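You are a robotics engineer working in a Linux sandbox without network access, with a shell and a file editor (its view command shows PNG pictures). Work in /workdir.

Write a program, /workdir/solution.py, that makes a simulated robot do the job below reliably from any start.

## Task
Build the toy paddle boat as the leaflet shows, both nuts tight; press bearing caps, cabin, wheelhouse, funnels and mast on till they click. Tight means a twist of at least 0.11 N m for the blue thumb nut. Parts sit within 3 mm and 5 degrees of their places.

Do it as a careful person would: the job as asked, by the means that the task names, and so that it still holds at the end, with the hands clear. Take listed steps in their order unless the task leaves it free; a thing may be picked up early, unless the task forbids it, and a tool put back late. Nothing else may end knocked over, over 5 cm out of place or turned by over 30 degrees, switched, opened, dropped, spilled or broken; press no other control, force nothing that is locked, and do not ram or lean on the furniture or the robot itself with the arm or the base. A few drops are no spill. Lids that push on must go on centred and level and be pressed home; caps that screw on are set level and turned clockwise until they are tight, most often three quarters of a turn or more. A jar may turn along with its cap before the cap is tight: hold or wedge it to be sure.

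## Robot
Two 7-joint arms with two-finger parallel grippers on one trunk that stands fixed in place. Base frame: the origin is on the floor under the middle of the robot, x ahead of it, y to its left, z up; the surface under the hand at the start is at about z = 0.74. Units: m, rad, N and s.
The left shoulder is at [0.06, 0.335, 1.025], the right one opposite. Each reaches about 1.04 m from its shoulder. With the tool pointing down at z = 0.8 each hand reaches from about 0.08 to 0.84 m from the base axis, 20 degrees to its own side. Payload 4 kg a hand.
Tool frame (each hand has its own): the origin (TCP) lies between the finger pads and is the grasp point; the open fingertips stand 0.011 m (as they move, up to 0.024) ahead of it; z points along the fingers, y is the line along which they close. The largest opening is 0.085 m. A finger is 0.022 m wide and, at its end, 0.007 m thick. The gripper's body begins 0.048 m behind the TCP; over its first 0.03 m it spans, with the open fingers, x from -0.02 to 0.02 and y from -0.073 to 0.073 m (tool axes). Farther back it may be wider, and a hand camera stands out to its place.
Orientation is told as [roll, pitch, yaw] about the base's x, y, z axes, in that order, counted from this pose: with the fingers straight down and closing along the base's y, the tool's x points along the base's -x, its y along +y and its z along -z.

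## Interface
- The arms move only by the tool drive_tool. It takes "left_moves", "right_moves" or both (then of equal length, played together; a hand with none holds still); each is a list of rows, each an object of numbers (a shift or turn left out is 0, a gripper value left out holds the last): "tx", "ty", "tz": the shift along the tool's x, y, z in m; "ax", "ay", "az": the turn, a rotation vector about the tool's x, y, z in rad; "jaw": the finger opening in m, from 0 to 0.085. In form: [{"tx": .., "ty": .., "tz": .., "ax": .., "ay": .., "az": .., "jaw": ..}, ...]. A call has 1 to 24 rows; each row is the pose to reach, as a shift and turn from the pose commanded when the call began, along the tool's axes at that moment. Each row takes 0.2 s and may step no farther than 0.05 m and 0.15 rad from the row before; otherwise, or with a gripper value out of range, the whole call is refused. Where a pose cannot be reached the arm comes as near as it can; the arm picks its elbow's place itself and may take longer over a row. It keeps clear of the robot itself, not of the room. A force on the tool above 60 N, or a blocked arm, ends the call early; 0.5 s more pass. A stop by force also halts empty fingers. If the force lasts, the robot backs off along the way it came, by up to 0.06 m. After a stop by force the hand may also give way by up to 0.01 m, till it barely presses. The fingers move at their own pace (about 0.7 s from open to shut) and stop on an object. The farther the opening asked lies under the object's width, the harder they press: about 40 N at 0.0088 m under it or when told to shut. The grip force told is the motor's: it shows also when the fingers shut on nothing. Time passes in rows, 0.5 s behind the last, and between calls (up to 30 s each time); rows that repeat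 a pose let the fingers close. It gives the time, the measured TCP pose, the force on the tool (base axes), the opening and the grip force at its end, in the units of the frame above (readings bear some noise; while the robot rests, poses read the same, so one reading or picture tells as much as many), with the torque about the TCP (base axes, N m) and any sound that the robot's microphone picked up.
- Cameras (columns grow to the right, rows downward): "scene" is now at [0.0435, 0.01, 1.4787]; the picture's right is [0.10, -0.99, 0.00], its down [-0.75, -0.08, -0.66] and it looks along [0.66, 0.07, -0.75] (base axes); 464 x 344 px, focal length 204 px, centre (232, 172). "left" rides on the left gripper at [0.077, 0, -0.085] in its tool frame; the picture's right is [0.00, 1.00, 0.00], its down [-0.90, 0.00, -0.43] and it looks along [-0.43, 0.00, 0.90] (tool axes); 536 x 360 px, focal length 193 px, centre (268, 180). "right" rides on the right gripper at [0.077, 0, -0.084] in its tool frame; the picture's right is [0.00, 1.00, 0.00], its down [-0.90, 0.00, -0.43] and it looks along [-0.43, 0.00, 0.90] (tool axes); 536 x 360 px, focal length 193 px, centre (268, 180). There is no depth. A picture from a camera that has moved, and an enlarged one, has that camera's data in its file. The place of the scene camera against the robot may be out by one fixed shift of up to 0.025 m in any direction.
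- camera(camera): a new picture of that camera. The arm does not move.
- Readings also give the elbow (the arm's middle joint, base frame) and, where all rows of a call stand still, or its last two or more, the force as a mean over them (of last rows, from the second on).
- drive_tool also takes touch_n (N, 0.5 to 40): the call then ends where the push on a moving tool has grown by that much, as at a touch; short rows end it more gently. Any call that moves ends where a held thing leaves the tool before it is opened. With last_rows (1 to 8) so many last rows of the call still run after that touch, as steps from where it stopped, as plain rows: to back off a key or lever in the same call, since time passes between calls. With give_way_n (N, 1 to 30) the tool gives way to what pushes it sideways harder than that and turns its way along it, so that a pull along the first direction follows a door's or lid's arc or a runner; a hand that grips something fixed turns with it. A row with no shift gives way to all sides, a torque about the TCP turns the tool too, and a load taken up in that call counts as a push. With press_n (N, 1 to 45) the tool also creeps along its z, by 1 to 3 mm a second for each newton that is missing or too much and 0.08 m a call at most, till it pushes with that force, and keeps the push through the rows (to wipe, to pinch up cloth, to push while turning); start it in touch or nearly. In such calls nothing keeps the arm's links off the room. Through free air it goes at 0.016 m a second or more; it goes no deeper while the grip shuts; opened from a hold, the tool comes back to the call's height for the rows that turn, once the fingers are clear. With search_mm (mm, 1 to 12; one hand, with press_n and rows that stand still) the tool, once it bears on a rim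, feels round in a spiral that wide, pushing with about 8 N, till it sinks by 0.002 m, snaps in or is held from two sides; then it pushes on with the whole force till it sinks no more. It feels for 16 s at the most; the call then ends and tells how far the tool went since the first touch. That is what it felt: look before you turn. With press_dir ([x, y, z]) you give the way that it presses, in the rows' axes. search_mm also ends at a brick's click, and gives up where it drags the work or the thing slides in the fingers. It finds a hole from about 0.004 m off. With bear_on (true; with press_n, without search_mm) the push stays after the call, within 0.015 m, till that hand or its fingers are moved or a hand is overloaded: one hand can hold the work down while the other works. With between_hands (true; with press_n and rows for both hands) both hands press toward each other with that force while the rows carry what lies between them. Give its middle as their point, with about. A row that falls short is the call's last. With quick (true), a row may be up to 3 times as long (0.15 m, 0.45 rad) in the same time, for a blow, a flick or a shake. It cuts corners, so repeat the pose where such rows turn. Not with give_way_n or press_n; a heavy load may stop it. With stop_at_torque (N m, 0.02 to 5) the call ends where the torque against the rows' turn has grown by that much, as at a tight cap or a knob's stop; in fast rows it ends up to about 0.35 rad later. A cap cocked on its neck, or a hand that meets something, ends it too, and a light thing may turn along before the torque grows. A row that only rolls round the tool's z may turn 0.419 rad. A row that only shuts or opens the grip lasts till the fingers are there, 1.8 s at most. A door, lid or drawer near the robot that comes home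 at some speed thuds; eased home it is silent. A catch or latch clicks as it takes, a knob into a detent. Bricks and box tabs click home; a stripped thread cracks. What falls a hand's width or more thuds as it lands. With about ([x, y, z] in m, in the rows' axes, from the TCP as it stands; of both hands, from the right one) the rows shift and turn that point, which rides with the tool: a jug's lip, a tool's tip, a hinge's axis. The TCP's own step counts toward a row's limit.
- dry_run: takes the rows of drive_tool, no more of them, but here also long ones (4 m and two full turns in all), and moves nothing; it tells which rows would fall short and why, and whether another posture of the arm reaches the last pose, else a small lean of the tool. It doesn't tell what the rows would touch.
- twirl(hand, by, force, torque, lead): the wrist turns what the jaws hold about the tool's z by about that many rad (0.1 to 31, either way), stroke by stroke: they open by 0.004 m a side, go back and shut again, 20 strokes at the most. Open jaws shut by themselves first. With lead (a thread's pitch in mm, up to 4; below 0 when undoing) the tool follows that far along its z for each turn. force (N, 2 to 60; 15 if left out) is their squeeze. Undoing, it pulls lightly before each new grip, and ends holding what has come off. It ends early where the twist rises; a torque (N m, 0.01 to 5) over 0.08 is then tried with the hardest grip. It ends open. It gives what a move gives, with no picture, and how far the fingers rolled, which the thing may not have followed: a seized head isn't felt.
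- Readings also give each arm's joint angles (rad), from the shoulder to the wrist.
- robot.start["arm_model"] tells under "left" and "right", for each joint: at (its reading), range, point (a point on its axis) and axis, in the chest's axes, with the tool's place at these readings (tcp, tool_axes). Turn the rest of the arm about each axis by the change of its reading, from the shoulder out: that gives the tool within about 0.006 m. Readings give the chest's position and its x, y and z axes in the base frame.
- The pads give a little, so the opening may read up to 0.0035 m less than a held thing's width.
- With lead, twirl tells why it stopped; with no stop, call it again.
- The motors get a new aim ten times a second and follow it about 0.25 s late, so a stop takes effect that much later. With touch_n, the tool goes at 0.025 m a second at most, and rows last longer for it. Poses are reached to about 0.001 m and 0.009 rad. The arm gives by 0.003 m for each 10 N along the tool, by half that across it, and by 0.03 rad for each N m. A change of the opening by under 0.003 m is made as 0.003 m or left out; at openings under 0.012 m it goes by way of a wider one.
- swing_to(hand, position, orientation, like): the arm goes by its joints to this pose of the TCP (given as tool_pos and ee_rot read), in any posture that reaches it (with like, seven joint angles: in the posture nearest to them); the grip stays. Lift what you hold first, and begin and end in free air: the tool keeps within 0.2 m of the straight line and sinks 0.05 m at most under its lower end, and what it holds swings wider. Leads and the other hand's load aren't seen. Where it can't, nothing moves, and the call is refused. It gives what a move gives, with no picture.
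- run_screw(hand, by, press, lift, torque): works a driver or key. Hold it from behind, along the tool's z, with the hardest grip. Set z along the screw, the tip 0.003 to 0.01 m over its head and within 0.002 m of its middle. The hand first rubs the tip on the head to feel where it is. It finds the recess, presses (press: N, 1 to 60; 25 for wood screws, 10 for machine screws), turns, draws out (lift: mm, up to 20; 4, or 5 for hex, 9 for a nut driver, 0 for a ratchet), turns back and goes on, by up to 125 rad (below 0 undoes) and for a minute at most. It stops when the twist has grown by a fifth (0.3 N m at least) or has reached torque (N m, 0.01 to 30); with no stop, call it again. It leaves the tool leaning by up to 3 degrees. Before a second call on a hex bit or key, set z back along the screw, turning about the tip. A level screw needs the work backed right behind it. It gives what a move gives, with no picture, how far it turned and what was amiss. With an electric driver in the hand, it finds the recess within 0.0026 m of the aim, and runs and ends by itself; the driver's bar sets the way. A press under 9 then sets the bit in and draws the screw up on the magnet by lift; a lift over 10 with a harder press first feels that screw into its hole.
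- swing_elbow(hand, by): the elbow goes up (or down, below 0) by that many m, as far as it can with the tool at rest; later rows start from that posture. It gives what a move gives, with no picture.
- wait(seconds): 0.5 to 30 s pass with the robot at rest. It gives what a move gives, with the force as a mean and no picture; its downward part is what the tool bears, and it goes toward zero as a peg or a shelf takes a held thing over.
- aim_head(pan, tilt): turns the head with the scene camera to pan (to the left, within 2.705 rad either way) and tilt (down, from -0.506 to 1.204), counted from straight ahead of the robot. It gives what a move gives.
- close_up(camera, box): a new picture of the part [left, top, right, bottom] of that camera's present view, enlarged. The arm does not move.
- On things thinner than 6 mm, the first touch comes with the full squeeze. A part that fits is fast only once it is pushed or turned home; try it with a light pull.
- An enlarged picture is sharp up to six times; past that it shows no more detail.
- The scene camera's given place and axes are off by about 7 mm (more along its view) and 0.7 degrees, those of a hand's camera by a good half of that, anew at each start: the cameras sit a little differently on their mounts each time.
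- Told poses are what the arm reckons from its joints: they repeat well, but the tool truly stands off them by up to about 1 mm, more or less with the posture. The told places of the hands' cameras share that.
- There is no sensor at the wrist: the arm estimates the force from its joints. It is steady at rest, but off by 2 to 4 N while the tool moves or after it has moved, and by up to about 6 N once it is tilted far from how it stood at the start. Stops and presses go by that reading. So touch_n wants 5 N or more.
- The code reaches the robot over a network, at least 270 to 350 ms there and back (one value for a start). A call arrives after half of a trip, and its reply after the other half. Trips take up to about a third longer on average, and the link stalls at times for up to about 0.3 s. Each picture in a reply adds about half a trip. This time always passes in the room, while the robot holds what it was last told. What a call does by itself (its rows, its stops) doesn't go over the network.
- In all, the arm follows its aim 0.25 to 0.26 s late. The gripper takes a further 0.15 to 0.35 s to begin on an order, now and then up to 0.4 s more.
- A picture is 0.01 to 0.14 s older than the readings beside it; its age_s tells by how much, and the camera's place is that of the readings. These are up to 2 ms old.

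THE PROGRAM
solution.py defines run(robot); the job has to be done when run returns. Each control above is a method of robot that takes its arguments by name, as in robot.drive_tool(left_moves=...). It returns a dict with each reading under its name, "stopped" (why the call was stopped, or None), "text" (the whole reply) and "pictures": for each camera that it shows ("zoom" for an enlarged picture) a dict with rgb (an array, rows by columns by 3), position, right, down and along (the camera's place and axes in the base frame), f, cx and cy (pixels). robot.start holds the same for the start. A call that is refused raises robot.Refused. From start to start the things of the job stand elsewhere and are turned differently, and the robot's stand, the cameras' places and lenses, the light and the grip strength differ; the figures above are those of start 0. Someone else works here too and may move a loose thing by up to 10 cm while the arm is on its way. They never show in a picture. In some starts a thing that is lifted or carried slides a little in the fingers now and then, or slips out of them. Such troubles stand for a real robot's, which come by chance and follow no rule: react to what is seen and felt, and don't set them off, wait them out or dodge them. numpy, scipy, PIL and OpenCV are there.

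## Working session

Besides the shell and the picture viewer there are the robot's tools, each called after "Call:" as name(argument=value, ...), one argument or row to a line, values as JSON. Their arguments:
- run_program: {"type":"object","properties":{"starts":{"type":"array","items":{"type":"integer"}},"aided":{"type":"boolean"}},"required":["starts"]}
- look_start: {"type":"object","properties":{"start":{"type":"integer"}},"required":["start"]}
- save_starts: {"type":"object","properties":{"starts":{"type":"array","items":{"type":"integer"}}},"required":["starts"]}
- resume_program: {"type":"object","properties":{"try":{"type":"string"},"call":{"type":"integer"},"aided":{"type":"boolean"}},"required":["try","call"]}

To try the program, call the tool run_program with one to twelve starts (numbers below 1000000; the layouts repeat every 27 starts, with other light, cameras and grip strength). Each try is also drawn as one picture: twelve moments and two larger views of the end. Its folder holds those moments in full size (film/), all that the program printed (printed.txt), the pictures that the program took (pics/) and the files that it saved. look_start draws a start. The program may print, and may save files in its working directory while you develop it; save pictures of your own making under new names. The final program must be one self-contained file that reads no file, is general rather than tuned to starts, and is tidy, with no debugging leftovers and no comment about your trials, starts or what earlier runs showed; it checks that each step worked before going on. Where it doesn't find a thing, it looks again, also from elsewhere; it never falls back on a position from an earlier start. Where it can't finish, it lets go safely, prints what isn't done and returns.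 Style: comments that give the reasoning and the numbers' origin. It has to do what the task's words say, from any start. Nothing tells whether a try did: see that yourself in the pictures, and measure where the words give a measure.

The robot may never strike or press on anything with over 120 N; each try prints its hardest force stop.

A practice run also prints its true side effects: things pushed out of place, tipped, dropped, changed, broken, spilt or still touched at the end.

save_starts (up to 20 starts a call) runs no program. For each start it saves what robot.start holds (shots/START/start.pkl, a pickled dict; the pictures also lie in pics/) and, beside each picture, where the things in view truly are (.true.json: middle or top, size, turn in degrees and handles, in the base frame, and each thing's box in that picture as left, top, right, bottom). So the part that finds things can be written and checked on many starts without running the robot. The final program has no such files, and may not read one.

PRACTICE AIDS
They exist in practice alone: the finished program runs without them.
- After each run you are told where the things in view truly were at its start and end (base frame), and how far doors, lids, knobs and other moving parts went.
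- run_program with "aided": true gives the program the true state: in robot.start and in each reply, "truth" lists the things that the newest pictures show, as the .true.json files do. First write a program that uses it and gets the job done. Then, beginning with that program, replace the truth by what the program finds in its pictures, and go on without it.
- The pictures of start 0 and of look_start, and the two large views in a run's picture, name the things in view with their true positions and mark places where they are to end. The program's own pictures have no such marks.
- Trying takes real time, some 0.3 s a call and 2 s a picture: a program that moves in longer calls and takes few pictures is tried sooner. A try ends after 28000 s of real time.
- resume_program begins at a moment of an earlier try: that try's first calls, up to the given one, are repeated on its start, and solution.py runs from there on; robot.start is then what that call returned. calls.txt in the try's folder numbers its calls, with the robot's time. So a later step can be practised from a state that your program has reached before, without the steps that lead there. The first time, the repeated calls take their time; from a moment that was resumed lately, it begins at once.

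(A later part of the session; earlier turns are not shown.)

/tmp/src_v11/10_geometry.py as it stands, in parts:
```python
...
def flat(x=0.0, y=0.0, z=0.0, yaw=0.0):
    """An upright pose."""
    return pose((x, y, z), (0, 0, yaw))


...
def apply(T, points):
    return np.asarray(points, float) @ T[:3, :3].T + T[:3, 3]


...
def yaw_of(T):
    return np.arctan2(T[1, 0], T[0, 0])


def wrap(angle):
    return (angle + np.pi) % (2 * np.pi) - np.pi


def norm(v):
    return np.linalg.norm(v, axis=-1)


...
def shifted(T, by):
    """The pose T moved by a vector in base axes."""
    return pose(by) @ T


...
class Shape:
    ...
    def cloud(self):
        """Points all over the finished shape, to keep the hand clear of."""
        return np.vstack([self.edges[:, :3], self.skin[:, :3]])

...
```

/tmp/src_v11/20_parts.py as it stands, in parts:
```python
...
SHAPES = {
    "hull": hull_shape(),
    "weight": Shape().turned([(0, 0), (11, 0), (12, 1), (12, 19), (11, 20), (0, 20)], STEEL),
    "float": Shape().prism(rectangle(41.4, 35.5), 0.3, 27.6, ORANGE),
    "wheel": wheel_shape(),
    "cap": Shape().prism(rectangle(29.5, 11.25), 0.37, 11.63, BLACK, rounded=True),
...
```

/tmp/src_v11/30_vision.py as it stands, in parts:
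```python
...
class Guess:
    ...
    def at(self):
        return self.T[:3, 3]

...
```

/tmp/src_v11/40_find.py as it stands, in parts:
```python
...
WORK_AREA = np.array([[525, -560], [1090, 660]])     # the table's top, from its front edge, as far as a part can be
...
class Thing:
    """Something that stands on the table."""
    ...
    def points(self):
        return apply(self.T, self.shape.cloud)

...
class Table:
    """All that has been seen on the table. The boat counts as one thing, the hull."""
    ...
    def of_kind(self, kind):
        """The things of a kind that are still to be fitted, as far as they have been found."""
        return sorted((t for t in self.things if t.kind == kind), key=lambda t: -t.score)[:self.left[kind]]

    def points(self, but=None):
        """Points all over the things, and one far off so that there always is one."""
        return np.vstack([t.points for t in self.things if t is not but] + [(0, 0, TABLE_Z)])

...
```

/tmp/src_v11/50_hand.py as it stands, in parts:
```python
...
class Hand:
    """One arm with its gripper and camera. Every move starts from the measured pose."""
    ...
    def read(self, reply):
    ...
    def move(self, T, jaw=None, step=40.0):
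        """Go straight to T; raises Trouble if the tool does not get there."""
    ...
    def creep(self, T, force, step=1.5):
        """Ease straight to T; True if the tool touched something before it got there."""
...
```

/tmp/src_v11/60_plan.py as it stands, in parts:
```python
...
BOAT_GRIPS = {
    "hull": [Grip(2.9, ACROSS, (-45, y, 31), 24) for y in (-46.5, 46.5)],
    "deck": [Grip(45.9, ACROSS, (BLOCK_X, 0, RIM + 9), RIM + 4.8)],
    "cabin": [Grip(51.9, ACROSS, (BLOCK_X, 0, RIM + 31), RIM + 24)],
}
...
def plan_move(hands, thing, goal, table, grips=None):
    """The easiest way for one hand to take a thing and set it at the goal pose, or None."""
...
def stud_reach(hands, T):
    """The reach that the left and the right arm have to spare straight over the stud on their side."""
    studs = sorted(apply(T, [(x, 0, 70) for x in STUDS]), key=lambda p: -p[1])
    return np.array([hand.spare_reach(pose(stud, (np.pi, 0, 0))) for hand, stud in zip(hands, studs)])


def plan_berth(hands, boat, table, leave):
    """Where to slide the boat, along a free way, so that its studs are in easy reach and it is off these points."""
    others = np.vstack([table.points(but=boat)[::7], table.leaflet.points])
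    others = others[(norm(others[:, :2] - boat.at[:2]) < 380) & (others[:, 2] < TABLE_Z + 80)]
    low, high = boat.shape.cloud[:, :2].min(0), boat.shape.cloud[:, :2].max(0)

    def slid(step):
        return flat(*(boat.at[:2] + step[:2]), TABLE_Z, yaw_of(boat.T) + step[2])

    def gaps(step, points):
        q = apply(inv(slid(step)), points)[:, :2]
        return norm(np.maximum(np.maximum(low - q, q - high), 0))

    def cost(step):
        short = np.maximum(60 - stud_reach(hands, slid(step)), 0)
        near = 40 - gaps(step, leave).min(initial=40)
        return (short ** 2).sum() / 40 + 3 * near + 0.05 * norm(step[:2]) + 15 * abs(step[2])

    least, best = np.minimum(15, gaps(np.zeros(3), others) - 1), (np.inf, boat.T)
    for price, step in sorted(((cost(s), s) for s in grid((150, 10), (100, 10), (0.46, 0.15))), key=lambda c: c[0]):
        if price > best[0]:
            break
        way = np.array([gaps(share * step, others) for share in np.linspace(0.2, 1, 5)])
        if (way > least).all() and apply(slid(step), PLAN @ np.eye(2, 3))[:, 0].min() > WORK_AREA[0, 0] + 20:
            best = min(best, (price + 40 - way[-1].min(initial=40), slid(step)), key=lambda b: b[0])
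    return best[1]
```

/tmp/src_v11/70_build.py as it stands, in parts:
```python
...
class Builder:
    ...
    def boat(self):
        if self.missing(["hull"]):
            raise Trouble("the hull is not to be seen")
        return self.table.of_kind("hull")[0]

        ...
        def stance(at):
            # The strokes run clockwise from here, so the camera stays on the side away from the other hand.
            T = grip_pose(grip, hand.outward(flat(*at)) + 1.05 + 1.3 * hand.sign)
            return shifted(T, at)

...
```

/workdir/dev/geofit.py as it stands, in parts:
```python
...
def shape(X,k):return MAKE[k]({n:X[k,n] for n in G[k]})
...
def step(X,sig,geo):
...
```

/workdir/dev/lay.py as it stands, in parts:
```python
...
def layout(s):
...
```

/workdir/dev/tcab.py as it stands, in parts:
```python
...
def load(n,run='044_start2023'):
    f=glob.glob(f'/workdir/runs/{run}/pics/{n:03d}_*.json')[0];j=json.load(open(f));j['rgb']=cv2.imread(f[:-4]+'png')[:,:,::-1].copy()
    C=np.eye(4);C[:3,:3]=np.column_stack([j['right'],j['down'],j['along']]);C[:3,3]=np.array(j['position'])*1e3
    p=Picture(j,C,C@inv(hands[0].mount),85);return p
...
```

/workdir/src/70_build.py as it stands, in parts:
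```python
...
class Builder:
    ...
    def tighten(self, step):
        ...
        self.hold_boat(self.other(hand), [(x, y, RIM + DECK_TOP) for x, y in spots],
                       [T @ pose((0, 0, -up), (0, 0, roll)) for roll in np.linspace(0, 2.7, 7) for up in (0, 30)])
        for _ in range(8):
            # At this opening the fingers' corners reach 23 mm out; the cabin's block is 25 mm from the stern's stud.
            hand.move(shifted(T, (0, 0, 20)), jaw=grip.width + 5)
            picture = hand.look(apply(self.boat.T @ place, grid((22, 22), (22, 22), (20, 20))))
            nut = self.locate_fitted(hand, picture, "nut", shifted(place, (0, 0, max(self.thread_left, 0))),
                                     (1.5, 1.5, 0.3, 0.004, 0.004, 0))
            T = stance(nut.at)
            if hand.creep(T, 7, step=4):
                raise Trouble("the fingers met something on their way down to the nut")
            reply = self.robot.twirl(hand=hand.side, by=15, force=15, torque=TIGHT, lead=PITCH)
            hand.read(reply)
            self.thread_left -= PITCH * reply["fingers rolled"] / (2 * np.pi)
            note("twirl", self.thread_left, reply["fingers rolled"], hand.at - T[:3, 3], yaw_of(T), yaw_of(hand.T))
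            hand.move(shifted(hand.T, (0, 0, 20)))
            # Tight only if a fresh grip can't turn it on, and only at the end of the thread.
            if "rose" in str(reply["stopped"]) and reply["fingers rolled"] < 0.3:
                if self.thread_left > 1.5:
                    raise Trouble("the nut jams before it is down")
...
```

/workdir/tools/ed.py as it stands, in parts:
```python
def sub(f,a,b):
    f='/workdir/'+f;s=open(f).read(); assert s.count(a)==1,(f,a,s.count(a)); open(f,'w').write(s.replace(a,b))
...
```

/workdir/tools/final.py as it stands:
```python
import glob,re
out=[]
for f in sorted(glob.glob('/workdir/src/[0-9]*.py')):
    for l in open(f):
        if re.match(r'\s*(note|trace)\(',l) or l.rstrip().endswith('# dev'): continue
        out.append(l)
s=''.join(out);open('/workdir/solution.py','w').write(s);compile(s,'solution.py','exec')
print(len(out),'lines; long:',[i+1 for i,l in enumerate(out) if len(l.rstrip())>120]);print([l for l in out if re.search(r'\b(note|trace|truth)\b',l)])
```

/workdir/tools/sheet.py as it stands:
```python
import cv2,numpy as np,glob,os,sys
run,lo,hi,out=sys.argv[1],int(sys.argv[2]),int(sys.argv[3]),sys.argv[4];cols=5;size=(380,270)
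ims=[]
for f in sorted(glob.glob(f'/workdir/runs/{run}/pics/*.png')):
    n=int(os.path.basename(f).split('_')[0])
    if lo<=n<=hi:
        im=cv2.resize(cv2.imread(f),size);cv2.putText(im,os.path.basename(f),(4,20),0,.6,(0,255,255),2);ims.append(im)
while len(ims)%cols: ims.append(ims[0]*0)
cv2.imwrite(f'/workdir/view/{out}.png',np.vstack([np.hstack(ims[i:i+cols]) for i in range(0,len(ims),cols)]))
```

View /workdir/runs/048_start3017/film.png

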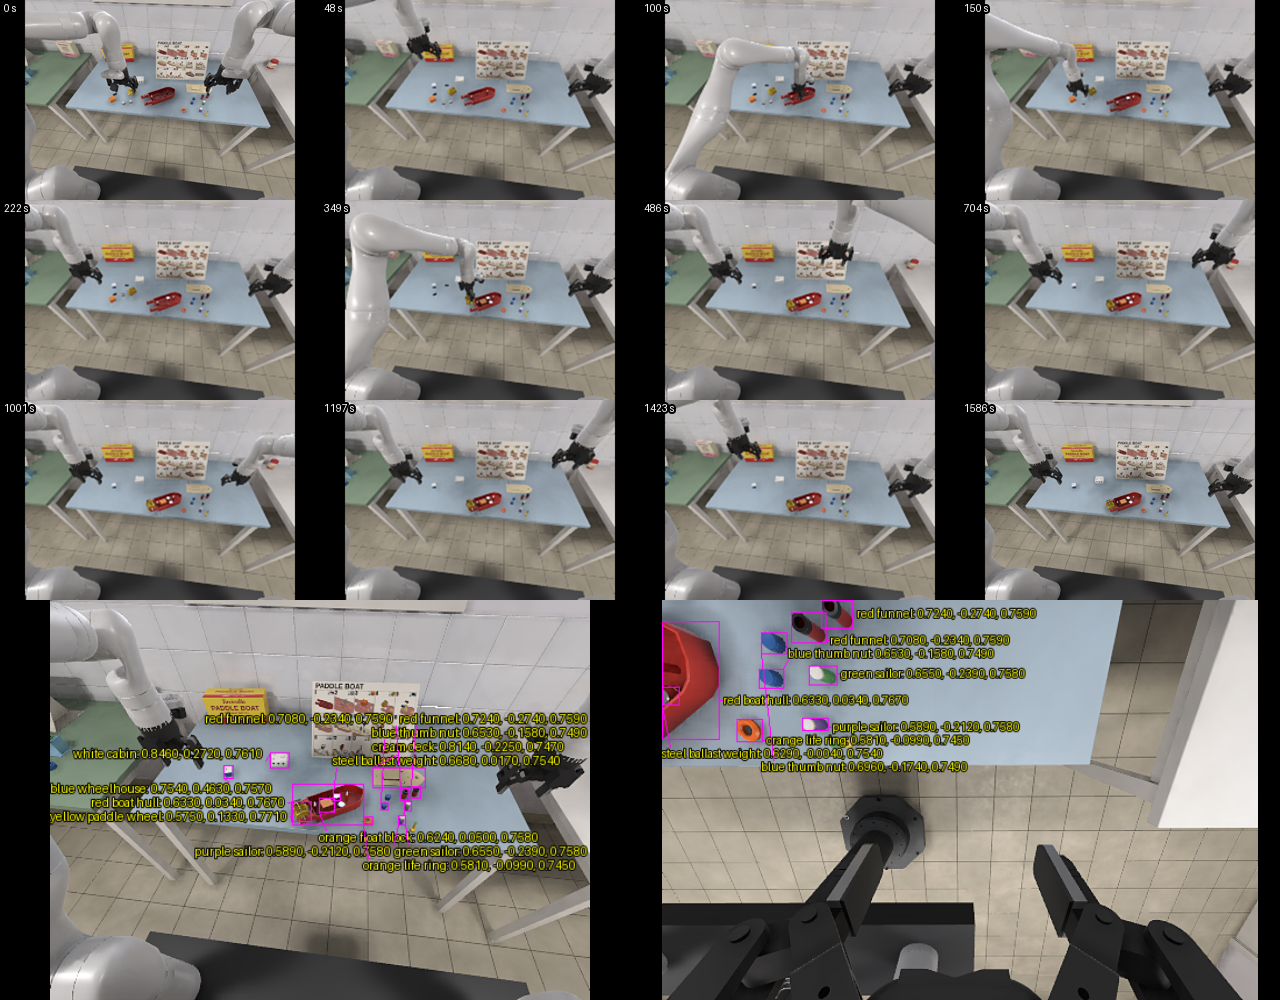

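```bash
cd /workdir && python3 tools/sheet.py 048_start3017 222 254 a; sed -n 192,212p runs/048_start3017/calls.txt | tr '\n' ';'; echo; ls runs/048_start3012/pics | grep png | awk -F_ '$1>335 && $1<378' | tr '\n' ' '; echo; sed -n 300,327p runs/048_start3012/calls.txt| tr '\n' ';'; echo; ls runs/048_start3016/pics | grep png | awk -F_ '$1>330 && $1<366' | tr '\n' ' ';echo; sed -n 294,317p runs/048_start3016/calls.txt| tr '\n' ';'; echo; grep -n "^WORK_AREA" solution.py; sed -n '/    def travel/,/def unhold/p' solution.py
```

```text
192 415.5 s drive_tool;193 416.8 s drive_tool;194 420.2 s drive_tool;195 422.9 s drive_tool;196 424.2 s drive_tool;197 424.5 s close_up;198 425.6 s close_up;199 427.3 s drive_tool;200 429.1 s drive_tool;201 431.0 s drive_tool;202 431.4 s close_up;203 433.1 s drive_tool;204 435.3 s drive_tool;205 436.8 s drive_tool;206 438.6 s drive_tool;207 440.1 s drive_tool;208 441.6 s drive_tool;209 444.5 s drive_tool;210 446.5 s drive_tool;211 446.8 s camera;212 448.3 s close_up;
337_zoom.png 340_zoom.png 346_zoom.png 352_zoom.png 358_zoom.png 363_zoom.png 376_left.png 377_zoom.png 
300 757.1 s close_up;301 759.1 s drive_tool;302 821.3 s twirl;303 822.6 s drive_tool;304 827.2 s drive_tool;305 827.6 s close_up;306 830.1 s drive_tool;307 892.1 s twirl;308 893.3 s drive_tool;309 898.0 s drive_tool;310 898.4 s close_up;311 900.8 s drive_tool;312 914.1 s twirl;313 915.4 s drive_tool;314 917.5 s drive_tool;315 917.8 s close_up;316 919.9 s drive_tool;317 921.3 s drive_tool;318 922.8 s drive_tool;319 924.2 s drive_tool;320 925.7 s drive_tool;321 927.1 s drive_tool;322 928.4 s drive_tool;323 932.4 s drive_tool;324 933.7 s drive_tool;325 937.4 s drive_tool;326 939.4 s drive_tool;327 939.7 s camera;
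333_zoom.png 340_zoom.png 346_zoom.png 352_zoom.png 364_left.png 365_zoom.png 
294 738.7 s drive_tool;295 739.1 s close_up;296 741.1 s drive_tool;297 803.5 s twirl;298 804.8 s drive_tool;299 810.2 s drive_tool;300 810.5 s close_up;301 813.0 s drive_tool;302 876.2 s twirl;303 877.5 s drive_tool;304 882.1 s drive_tool;305 882.4 s close_up;306 884.4 s drive_tool;307 885.9 s drive_tool;308 887.5 s drive_tool;309 888.9 s drive_tool;310 890.4 s drive_tool;311 892.1 s drive_tool;312 893.3 s drive_tool;313 897.5 s drive_tool;314 898.8 s drive_tool;315 902.3 s drive_tool;316 904.5 s drive_tool;317 904.9 s camera;
585:WORK_AREA = np.array([[525, -560], [1090, 660]])     # the table's top, from its front edge, as far as a part can be
    def travel(self, hand, T, jaw=None):
        """Go up, over whatever stands on the way, and down to T."""
        points, leaflet = self.table.points(), self.table.leaflet.points
        for detour in (False, True):
            # The detour leads upright past the near side, clear of the leaflet and easy on the wrist.
            ends = [hand.T, T]
            ends[1:1] = [tool_pose((min(P[0, 3], 640), *P[1:3, 3]), yaw_of(P)) for P in ends] * detour
            # How far the hand reaches out sideways and below the TCP: a steep one has its wrist or camera low.
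            steep = any(not -0.1 < P[2, 0] < 0.6 or abs(P[2, 1]) > 0.3 for P in ends)
            radius, hang = (330, 70) if steep else (125, 27)
            if hand.load:
                hang = max(hang, *(P[2, 3] - apply(P, hand.load.points)[:, 2].min() for P in ends))
            way = np.vstack([np.linspace(a[:2, 3], b[:2, 3], 20) for a, b in zip(ends, ends[1:])])
            level = points[cKDTree(way).query(points[:, :2])[0] < radius, 2].max(initial=TABLE_Z) + hang + 14
            stops = [hand.within_reach(shifted(P, (0, 0, max(0, level - P[2, 3])))) for P in ends]
            if detour or all(hand.manages(P) and clearance(P, 85, leaflet, 20) > 8
                             for P in hand.line(stops[-1], 30, stops[0])):
                break
        if hand.at[2] < level - 3:
            hand.move(stops[0])
        for P in stops[1:]:
            hand.move(P, jaw)
        if stops[-1][2, 3] > T[2, 3] + 1:
            hand.move(T)

    def over_boat(self, hand, T):
        """T, raised till the hand and its load clear the boat wherever that stands."""
        lowest = apply(T, hand.load.points)[:, 2].min() if hand.load else T[2, 3] - 27
        return hand.within_reach(shifted(T, (0, 0, max(30, self.boat.points[:, 2].max() + 14 - lowest))))

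    def hold_boat(self, hand, spots, busy):
        """Bear down on one of these spots of the boat, well clear of the other hand's poses."""
        points, leaflet = self.table.points(), self.table.leaflet.points
        busy = np.vstack([hand_points(T, 45) for T in busy])

        def cost(T):
            gap = min(clearance(shifted(T, (0, 0, up)), 0, busy, 60) for up in (0, 40, 80))
            return stance_cost(hand, T, 0, points, leaflet) + 4 * norm(T[:2, 2]) + 200 / gap if gap > 12 else np.inf

        T = min((self.boat.T @ grip_pose(Grip(0, None, (x, y, z + 5), z + 3), turn, tilt)
                 for (x, y, z), turn, tilt in product(spots, ROUND, TILTS[::2])), key=cost)
        if not np.isfinite(cost(T)):
            raise Trouble(f"the {hand.side} hand finds no room to hold the boat")
        self.travel(hand, shifted(T, (0, 0, 60)), jaw=0)
        hand.move(shifted(T, (0, 0, 4)))
        if not hand.creep(shifted(T, (0, 0, -9)), 5) or hand.at[2] > T[2, 3] + 1:
            raise Trouble("the holding hand did not land on the boat")
        hand.press(20, bear_on=True)

    def unhold(self, hand):
```

View /workdir/view/a.png

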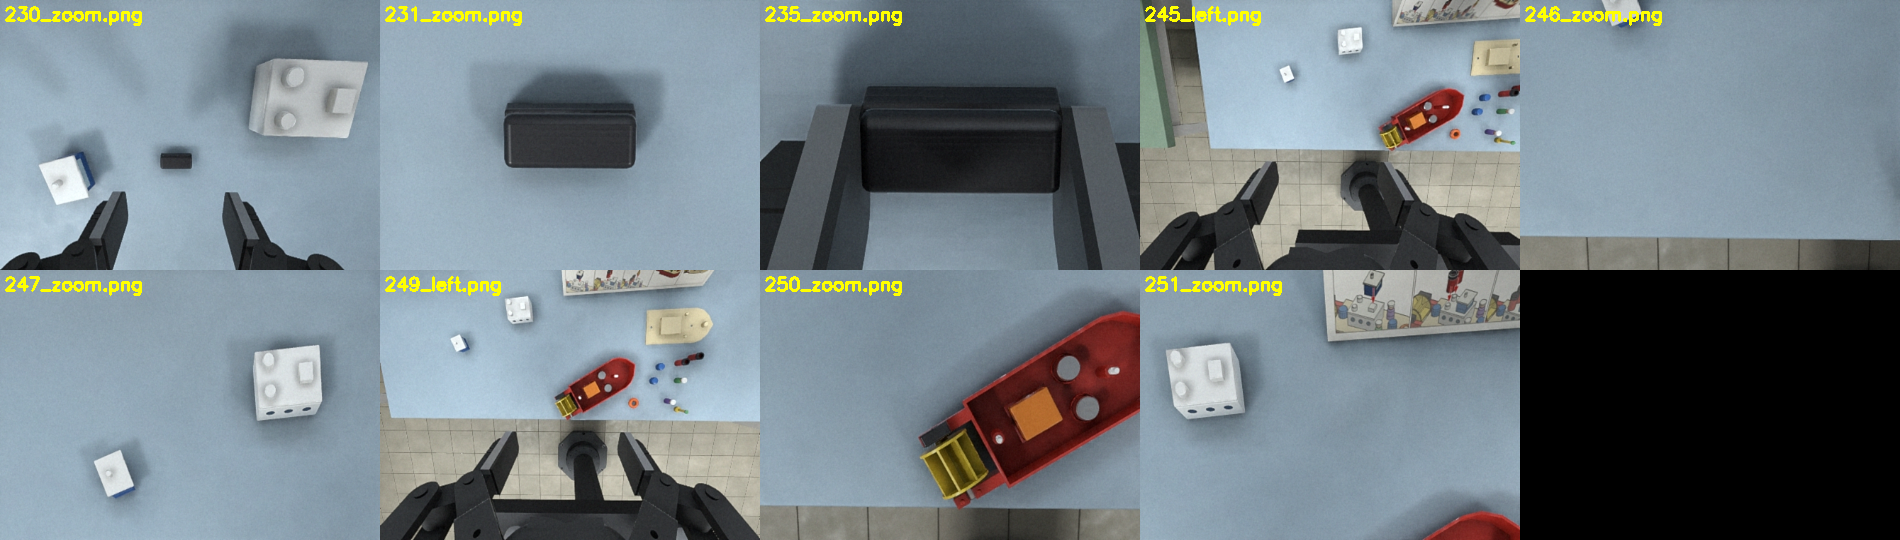

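```bash
cd /workdir && python3 - <<'E'
import cv2,numpy as np,json
ims=[]
for s,ns in ((3012,(346,352,358,363)),(3016,(333,340,346,352))):
    for n in ns:
        f=f'runs/048_start{s}/pics/{n}_zoom.png';j=json.load(open(f[:-3]+'json'));print(s,n,j['position'],j['right'])
        im=cv2.resize(cv2.imread(f),(490,330));cv2.putText(im,f'{s} {n}',(4,20),0,.7,(0,255,255),2);ims.append(im)
cv2.imwrite('view/a.png',np.vstack([np.hstack(ims[:4]),np.hstack(ims[4:])]))
E
sed -n 348,366p runs/048_start3012/calls.txt| tr '\n' ';'; echo; sed -n 348,364p runs/048_start3016/calls.txt| tr '\n' ';'; ls runs/048_start3012/pics | grep png | awk -F_ '$1>395 && $1<425' | tr '\n' ' '; grep -h "twirl" runs/035_start162/log.txt | cut -c1-330 | head -30
```

```text
3012 346 [0.6115, 0.1457, 0.9135] [0.9378, 0.347, 0.0068]
3012 352 [0.6106, 0.1445, 0.9195] [0.9362, 0.3513, 0.0064]
3012 358 [0.6135, 0.1489, 0.9167] [0.9347, 0.3556, 0.0021]
3012 363 [0.6124, 0.1417, 0.9142] [0.9397, 0.3419, -0.0017]
3016 333 [0.6545, 0.1708, 0.9233] [0.912, 0.4101, -0.0017]
3016 340 [0.6537, 0.17, 0.9134] [0.9121, 0.41, -0.0007]
3016 346 [0.6552, 0.1716, 0.9179] [0.9149, 0.4037, -0.0007]
3016 352 [0.6559, 0.1729, 0.9161] [0.9101, 0.4145, -0.0017]
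348 982.5 s drive_tool;349 982.9 s close_up;350 990.9 s drive_tool;351 992.4 s drive_tool;352 994.6 s drive_tool;353 996.7 s drive_tool;354 998.4 s drive_tool;355 998.8 s close_up;356 1001.0 s drive_tool;357 1033.1 s twirl;358 1034.3 s drive_tool;359 1039.1 s drive_tool;360 1040.6 s drive_tool;361 1040.9 s close_up;362 1043.4 s drive_tool;363 1055.8 s twirl;364 1057.0 s drive_tool;365 1058.5 s drive_tool;366 1059.7 s drive_tool;
348 969.5 s close_up;349 976.9 s drive_tool;350 978.4 s drive_tool;351 980.6 s drive_tool;352 982.7 s drive_tool;353 984.5 s drive_tool;354 984.9 s close_up;355 987.1 s drive_tool;356 1020.6 s twirl;357 1021.9 s drive_tool;358 1026.9 s drive_tool;359 1029.5 s drive_tool;360 1029.9 s close_up;361 1032.4 s drive_tool;362 1044.6 s twirl;363 1045.9 s drive_tool;364 1047.4 s drive_tool;398_zoom.png 405_zoom.png 411_zoom.png 422_zoom.png 423_zoom.png   #924 r twirl by=15 force=15 torque=0.2 lead=1.0 -> [639.1 -11.5 814.8] F [-0.4, 1.1, 0.0] Tz 0.07 w 32.8 0.0  ['fingers rolled: 14.992', 'strokes: 6']
* twirl 3.614 14.992 [ 1.25  0.12 -1.21] 0.26 -2.176
  #929 r twirl by=15 force=15 torque=0.2 lead=1.0 -> [638.8 -10.7 811.8] F [-0.5, 0.1, -1.9] Tz 0.06 w 32.4 0.1  ['fingers rolled: 14.992', 'strokes: 6']
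* twirl 1.228 14.992 [ 0.22  1.24 -1.87] 0.259 -2.186
  #934 r twirl by=15 force=15 torque=0.2 lead=1.0 -> [637.7 -11.8 809.1] F [-0.1, 1.4, -1.2] Tz -0.03 w 32.4 0.1 the twist at the wrist rose to the torque asked for ['fingers rolled: 7.941', 'strokes: 5', 'stopped: the twist at the wrist rose to the torque asked for']
* twirl -0.036 7.941 [-0.78 -0.02 -2.06] 0.259 -0.414
  #939 r twirl by=15 force=15 torque=0.2 lead=1.0 -> [636.8 -12.  811. ] F [-1.3, 0.5, -1.8] Tz 0.04 w 32.4 0.1 the twist at the wrist rose to the torque asked for ['fingers rolled: 0.017', 'strokes: 2', 'stopped: the twist at the wrist rose to the torque asked for']
* twirl -0.039 0.017 [-1.04 -0.16  1.  ] 0.259 0.233
  #975 l twirl by=15 force=15 torque=0.2 lead=1.0 -> [612.2 113.1 814.4] F [1.7, 0.9, 1.2] Tz 0.07 w 32.4 0.0  ['fingers rolled: 14.992', 'strokes: 6']
* twirl 3.614 14.992 [ 0.04  0.9  -1.56] 1.968 -0.47
  #980 l twirl by=15 force=15 torque=0.2 lead=1.0 -> [612.7 113.1 811.6] F [0.1, 1.6, 1.1] Tz -0.01 w 32.8 0.0  ['fingers rolled: 14.992', 'strokes: 6']
* twirl 1.228 14.992 [ 0.17 -0.21 -1.91] 1.97 -0.466
  #985 l twirl by=15 force=15 torque=0.2 lead=1.0 -> [612.1 114.6 809.5] F [1.1, 1.2, 1.2] Tz -0.01 w 32.4 0.0 the twist at the wrist rose to the torque asked for ['fingers rolled: 7.435', 'strokes: 4', 'stopped: the twist at the wrist rose to the torque asked for']
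* twirl 0.045 7.435 [-0.11  1.5  -1.61] 1.969 -1.707
  #991 l twirl by=15 force=15 torque=0.2 lead=1.0 -> [611.1 113.2 809.3] F [0.3, 1.7, 1.6] Tz 0.02 w 32.0 0.1 the twist at the wrist rose to the torque asked for ['fingers rolled: 0.017', 'strokes: 2', 'stopped: the twist at the wrist rose to the torque asked for']
* twirl 0.042 0.017 [-0.01  0.33 -0.66] 1.968 1.926
```

View /workdir/view/a.png

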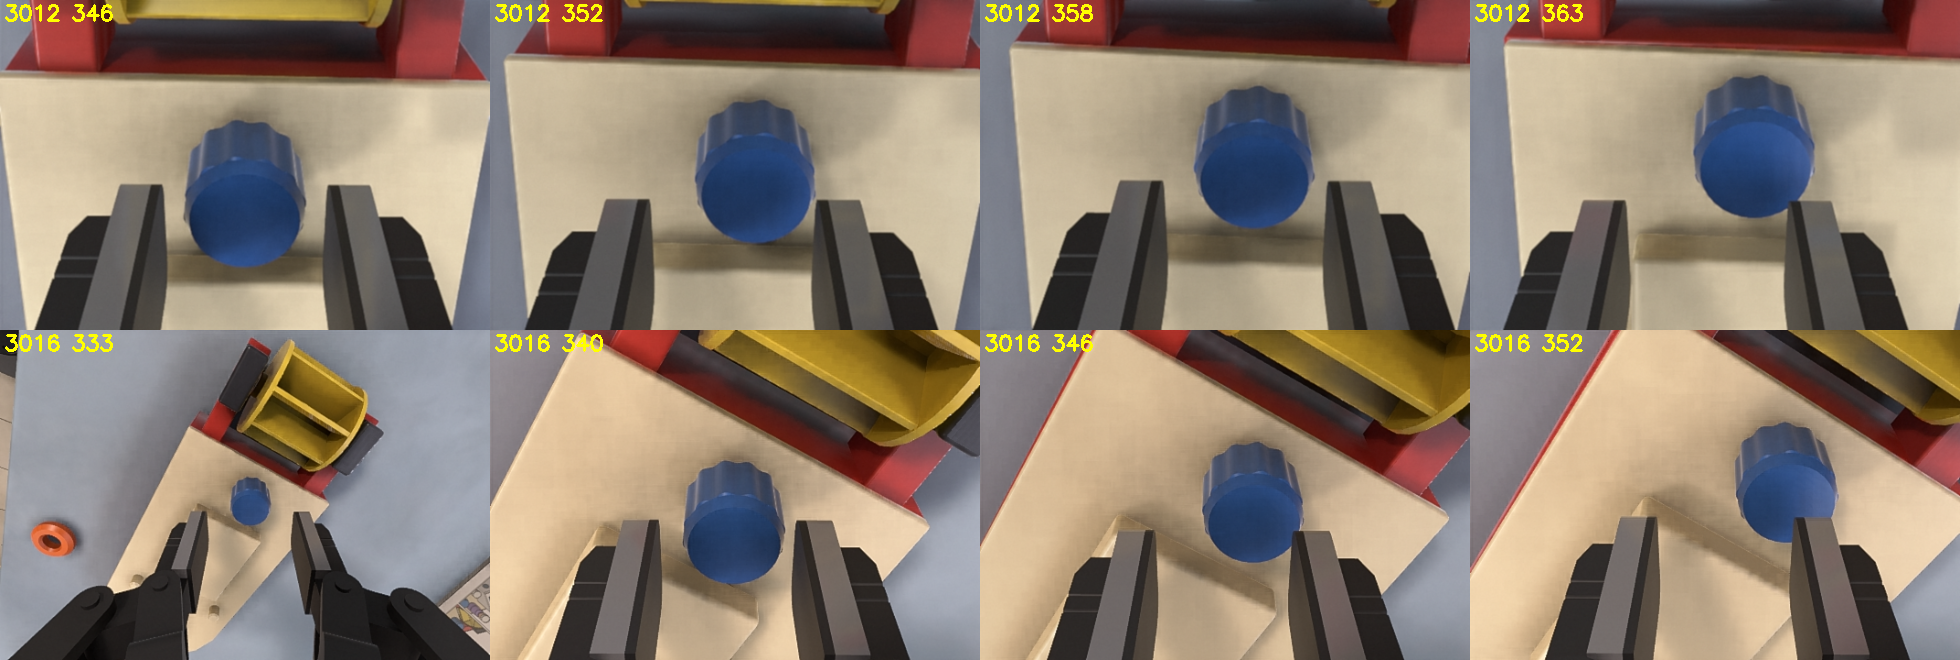

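```bash
cd /workdir && python3 - <<'E'
exec(open('tools/ed.py').read())
sub(B,"""            T = stance(nut.at)
            if hand.creep(T, 7, step=4):
""","""            T = stance(nut.at)
            hand.move(shifted(T, (0, 0, 20)))       # the strokes can swing the boat about the holding fingers
            if hand.creep(T, 7, step=4):
""")
E
cat dev/lay.py | head -30; sed -n 1,25p dev/tplan.py; ls shots/0 shots/0/pics; sed -n '/^def plan_move/,/^# /p' src/60_plan.py | head -40
```

```text
exec(open('/workdir/dev/off.py').read())
import os
def layout(s):
    out=[];other={}
    for f in glob.glob(f'/workdir/shots/{s}/pics/*.true.json'):
        d=json.load(open(f))
        d=d if isinstance(d,list) else d.get('things',d)
        for t in d:
            if 'centre' not in t: continue
            k,T=tpose(t)
            if k is None: other[t['name']]=t;continue
            if not any(k==a and norm(T[:3,3]-b[:3,3])<5 for a,b in out): out.append((k,T))
    return out,other
if __name__=='__main__':
  for run in SURVEYS:
    o,oth=truths(run)
    print(run,len(o),[(n,np.round(np.array(t['centre'])*1000).tolist(),t.get('yaw')) for n,t in oth.items() if 'leaf' in n])
    print('  ',' '.join('%s(%d,%d%s)'%(k[:6],T[0,3],T[1,3],',%d'%np.degrees(yaw_of(T)) if KINDS[k].period else '') for k,T in sorted(o,key=lambda a:a[0])))
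exec(open('/workdir/dev/off.py').read())
def note(*a):pass
class R: pass
r=R();r.start=pickle.load(open('/workdir/shots/0/start.pkl','rb'))
hands=[Hand(r,'left'),Hand(r,'right')]
print([hands[0].spare_reach(pose((60+d,335,810),(np.pi,0,0))) for d in (660,700,730)])
for run in SURVEYS:
    o,oth=truths(run);P=pics(run)
    tb=Table(flat(930,50,740,0));tb.things=[Thing(k,SHAPES[k],T) for k,T in o]
    b=Builder.__new__(Builder);b.hands=hands;b.table=tb;b.fitted=[('hull',np.eye(4))]
    t=time.time();berth=plan_berth(hands,b.boat,tb,np.zeros((0,3)));lv=apply(b.boat.T,grid((25,25),(40,40))+(AXLE_X,0,0));b2=plan_berth(hands,b.boat,tb,lv);print("leave",(inv(b.boat.T)@b2)[:2,3],stud_reach(hands,b2))
    p=plan_move(hands,b.boat,berth,tb,BOAT_GRIPS["hull"])
    print(run,b.boat.at[:2],round(yaw_of(b.boat.T),2),stud_reach(hands,b.boat.T),'->',berth[:2,3],round(yaw_of(berth),2),stud_reach(hands,berth),p and (p.hand.side,round(p.cost,1)),round(time.time()-t,1))
    if stud_reach(hands,b.boat.T).min()<35:b.boat.T=berth
    out=[]
    for st in STEPS:
        pl=[plan_move(hands,t,b.boat.T@b.place_of(st),tb) for t in tb.of_kind(st.kind)]
        p=min(filter(None,pl),key=lambda p:p.cost,default=None)
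        out.append('%s:%s'%(st.kind[:5],'-' if not pl else 'NONE' if not p else '%s%.0f/%.1f'%(p.hand.side[0],p.cost,norm(p.take[:2,2]))))
        if pl: tb.things.remove(p.thing if p else tb.of_kind(st.kind)[0])
        b.fitted.append((st.kind,b.place_of(st)));b.boat.shape=Shape().add(b.boat.shape).add(SHAPES[st.kind],b.place_of(st))
    print('    ',' '.join(out),round(time.time()-t,1))
shots/0:
pics
start.pkl

shots/0/pics:
000_left.json
000_left.png
000_left.true.json
000_right.json
000_right.png
000_right.true.json
000_scene.json
000_scene.png
000_scene.true.json
def plan_move(hands, thing, goal, table, grips=None):
    """The easiest way for one hand to take a thing and set it at the goal pose, or None."""
    others = table.points(but=thing)
    ends = [(T, others[norm(others[:, :2] - T[:2, 3]) < 170]) for T in (thing.T, goal)]
    leaflet, period = table.leaflet.points, KINDS[thing.kind].period
    best = None
    for tilt, hand, (choice, grip) in product(TILTS, hands, enumerate(grips or GRIPS[thing.kind])):
        for ahead, (room, penalty) in product(grip.ahead, ((12, 0), (6, 3))):
            base = 6 * tilt + penalty + 0.5 * choice
            if best and base >= best.cost:
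                continue
            holds = [grip_pose(grip, turn, tilt, ahead) for turn in grip.turns]
            take, put = (np.array([stance_cost(hand, T @ hold, grip.width + extra, points, leaflet) for hold in holds])
                         for (T, points), extra in zip(ends, (room, 5)))
            costs = base + take[:, None] + put
            if period > np.pi:      # only a part that looks the same when turned may be put down turned
                costs[~np.eye(len(holds), dtype=bool)] = np.inf
            i, j = np.unravel_index(costs.argmin(), costs.shape)
            if costs[i, j] < (best.cost if best else np.inf):
                best = Plan(costs[i, j], hand, thing, grip, grip.width + room, holds[i], holds[j])
    return best


# Any way to pinch a part that lies anyhow: the axis along which the jaws close, the width there,
```

Call:
save_starts(
  starts=[20,21,22,23,24,25,26],
)

```text
shots/20: start.pkl, pics/000_scene.true.json, pics/000_right.true.json, pics/000_left.true.json
shots/21: start.pkl, pics/000_scene.true.json, pics/000_right.true.json, pics/000_left.true.json
shots/22: start.pkl, pics/000_scene.true.json, pics/000_right.true.json, pics/000_left.true.json
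shots/23: start.pkl, pics/000_scene.true.json, pics/000_right.true.json, pics/000_left.true.json
shots/24: start.pkl, pics/000_scene.true.json, pics/000_right.true.json, pics/000_left.true.json
shots/25: start.pkl, pics/000_scene.true.json, pics/000_right.true.json, pics/000_left.true.json
shots/26: start.pkl, pics/000_scene.true.json, pics/000_right.true.json, pics/000_left.true.json
```

```bash
cd /workdir && cat > dev/tberth.py <<'E'
__name__='x'
exec(open('/workdir/dev/lay.py').read())
def note(*a):pass
class R: pass
old={}
src=open('/tmp/src_v11/60_plan.py').read();src=src[src.index('def plan_berth'):].replace('def plan_berth','def old_berth');exec(src)
for s in range(int(sys.argv[1]),27,2):
    r=R();r.start=pickle.load(open(f'/workdir/shots/{s}/start.pkl','rb'));hands=[Hand(r,'left'),Hand(r,'right')]
    o,oth=layout(s);tb=Table(flat(970,50,740,0));tb.things=[Thing(k,SHAPES[k],T) for k,T in o];boat=tb.of_kind('hull')[0]
    line='%2d n=%d yaw %4.0f reach %4.0f'%(s,len(o),np.degrees(yaw_of(boat.T)),stud_reach(hands,boat.T).min())
    for f in (old_berth,plan_berth):
        t0=time.time();T=f(hands,boat,tb,np.zeros((0,3)));dt=time.time()-t0
        pts=apply(T,boat.shape.cloud);gap=cKDTree(tb.points(but=boat)[:,:2]).query(pts[:,:2])[0].min()
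        line+=' | reach %3.0f edge %3.0f gap %3.0f turn %3.0f shift %3.0f %.0fs'%(stud_reach(hands,T).min(),pts[:,0].min()-525,gap,np.degrees(wrap(yaw_of(T)-yaw_of(boat.T))),norm(T[:2,3]-boat.at[:2]),dt)
    print(line,bool(plan_move(hands,boat,T,tb,BOAT_GRIPS['hull'])),flush=True)
E
python3 - <<'E'
exec(open('/workdir/tools/ed.py').read())
sub(L,'''    """Where to slide the boat, along a free way, so that its studs are in easy reach and it is off these points."""
''','''    """Where to slide the boat, along a free way, so that its studs are in easy reach and it is off these points.

    It is kept back from the table's edge as well, for what falls from the fingers there is lost.
    """
''')
sub(L,"""    low, high = boat.shape.cloud[:, :2].min(0), boat.shape.cloud[:, :2].max(0)

    def slid(step):
""","""    low, high = boat.shape.cloud[:, :2].min(0), boat.shape.cloud[:, :2].max(0)
    outline = cv2.convexHull(boat.shape.cloud[:, :2].astype(np.float32))[:, 0] @ np.eye(2, 3)

    def slid(step):
""")
sub(L,"""        return (short ** 2).sum() / 40 + 3 * near + 0.05 * norm(step[:2]) + 15 * abs(step[2])
""","""        brink = max(WORK_AREA[0, 0] + 80 - apply(slid(step), outline)[:, 0].min(), 0)
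        return (short ** 2).sum() / 40 + brink ** 2 / 80 + 3 * near + 0.05 * norm(step[:2]) + 15 * abs(step[2])
""")
E
(python3 dev/tberth.py 0 > /tmp/b0.txt & python3 dev/tberth.py 1 > /tmp/b1.txt; wait); sort -n /tmp/b0.txt /tmp/b1.txt
```

```text
 0 n=16 yaw  -74 reach  -46 | reach  38 edge  47 gap  19 turn   0 shift  85 3s | reach  39 edge  69 gap  16 turn  -9 shift  82 2s True
 1 n=16 yaw -114 reach   15 | reach  51 edge  83 gap  23 turn  26 shift  50 4s | reach  51 edge  83 gap  23 turn  26 shift  50 1s True
 2 n=16 yaw -103 reach   43 | reach  60 edge  61 gap  44 turn   0 shift  20 1s | reach  56 edge  71 gap  52 turn   0 shift  14 1s True
 3 n=16 yaw  -79 reach  -15 | reach  47 edge  70 gap  43 turn -26 shift  51 3s | reach  47 edge  70 gap  43 turn -26 shift  51 1s True
 4 n=16 yaw -112 reach  -23 | reach  52 edge  49 gap  50 turn  -9 shift  91 1s | reach  43 edge  72 gap  39 turn   9 shift  80 1s True
 5 n=16 yaw  -63 reach  -35 | reach  61 edge  19 gap  42 turn -17 shift 100 2s | reach  49 edge  56 gap  35 turn -26 shift  80 1s True
 6 n=16 yaw  -93 reach   16 | reach  56 edge  74 gap  43 turn   0 shift  41 0s | reach  56 edge  74 gap  43 turn   0 shift  41 1s True
 7 n=16 yaw  -82 reach  -41 | reach  15 edge  58 gap  15 turn  17 shift  67 3s | reach  15 edge  98 gap  17 turn   9 shift  72 3s True
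 8 n=16 yaw  -94 reach   -6 | reach  27 edge  44 gap  20 turn  26 shift  51 2s | reach  20 edge  85 gap  25 turn  17 shift  36 2s True
 9 n=16 yaw  -78 reach   -2 | reach  59 edge  32 gap  60 turn   0 shift  70 1s | reach  52 edge  71 gap  50 turn  -9 shift  51 1s True
10 n=16 yaw  -66 reach  -60 | reach  44 edge  90 gap  31 turn -17 shift  99 2s | reach  44 edge  90 gap  31 turn -17 shift  99 1s True
11 n=16 yaw -116 reach   27 | reach  64 edge  52 gap  74 turn   0 shift  40 1s | reach  59 edge  70 gap  67 turn   9 shift  32 1s True
12 n=16 yaw  -79 reach    3 | reach  50 edge  46 gap  39 turn   0 shift  61 2s | reach  42 edge  77 gap  49 turn -26 shift  45 1s True
13 n=16 yaw  -97 reach  -14 | reach  61 edge  61 gap  56 turn  -9 shift  73 1s | reach  48 edge  77 gap  52 turn   0 shift  63 1s True
14 n=16 yaw  -90 reach   37 | reach  50 edge  86 gap  36 turn   0 shift  14 4s | reach  50 edge  86 gap  36 turn   0 shift  14 1s True
15 n=16 yaw  -95 reach   -1 | reach  41 edge  51 gap  20 turn -26 shift  54 4s | reach  41 edge  51 gap  20 turn -26 shift  54 2s True
16 n=16 yaw -105 reach   31 | reach  58 edge  69 gap  65 turn   0 shift  28 0s | reach  54 edge  79 gap  66 turn   0 shift  32 0s True
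17 n=16 yaw -118 reach   23 | reach  59 edge  56 gap  78 turn   0 shift  36 0s | reach  52 edge  73 gap  58 turn   9 shift  36 1s True
18 n=16 yaw  -61 reach  -46 | reach  40 edge  58 gap  33 turn -17 shift  76 1s | reach  45 edge  77 gap  26 turn -26 shift  76 1s True
19 n=16 yaw  -95 reach    1 | reach  37 edge 100 gap  41 turn   0 shift  40 3s | reach  37 edge 100 gap  41 turn   0 shift  40 1s True
20 n=16 yaw  -59 reach  -22 | reach  45 edge   5 gap  49 turn   0 shift  71 1s | reach  38 edge  64 gap  52 turn -17 shift  58 1s True
21 n=16 yaw  -86 reach   15 | reach  38 edge 107 gap  27 turn  -9 shift  20 3s | reach  38 edge 107 gap  27 turn  -9 shift  20 1s True
22 n=16 yaw  -67 reach    9 | reach  57 edge  27 gap  41 turn  -9 shift  50 0s | reach  54 edge  66 gap  50 turn -26 shift  41 1s True
23 n=16 yaw -100 reach   32 | reach  58 edge  69 gap  42 turn  -9 shift  32 0s | reach  58 edge  69 gap  42 turn  -9 shift  32 1s True
24 n=16 yaw -105 reach   -1 | reach  59 edge  59 gap  42 turn   0 shift  82 0s | reach  51 edge  69 gap  43 turn   0 shift  73 0s True
25 n=16 yaw -119 reach  -10 | reach  47 edge  28 gap  21 turn   0 shift 112 2s | reach  35 edge  88 gap  29 turn  26 shift  61 1s True
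26 n=16 yaw  -75 reach  -13 | reach  57 edge  54 gap  44 turn -26 shift  71 1s | reach  48 edge  64 gap  45 turn -26 shift  61 1s True
```

```bash
cd /workdir && python3 tools/final.py && cp solution.py /tmp/final_v12.py && rm -rf /tmp/src_v12 && cp -r src /tmp/src_v12 && diff /tmp/final_v11.py solution.py
```

```text
2060 lines; long: []
[]
1412c1412,1415
<     """Where to slide the boat, along a free way, so that its studs are in easy reach and it is off these points."""
---
>     """Where to slide the boat, along a free way, so that its studs are in easy reach and it is off these points.
> 
>     It is kept back from the table's edge as well, for what falls from the fingers there is lost.
>     """
1415a1419
>     outline = cv2.convexHull(boat.shape.cloud[:, :2].astype(np.float32))[:, 0] @ np.eye(2, 3)
1427c1431,1432
<         return (short ** 2).sum() / 40 + 3 * near + 0.05 * norm(step[:2]) + 15 * abs(step[2])
---
>         brink = max(WORK_AREA[0, 0] + 80 - apply(slid(step), outline)[:, 0].min(), 0)
>         return (short ** 2).sum() / 40 + brink ** 2 / 80 + 3 * near + 0.05 * norm(step[:2]) + 15 * abs(step[2])
1886a1892
>             hand.move(shifted(T, (0, 0, 20)))       # the strokes can swing the boat about the holding fingers
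```

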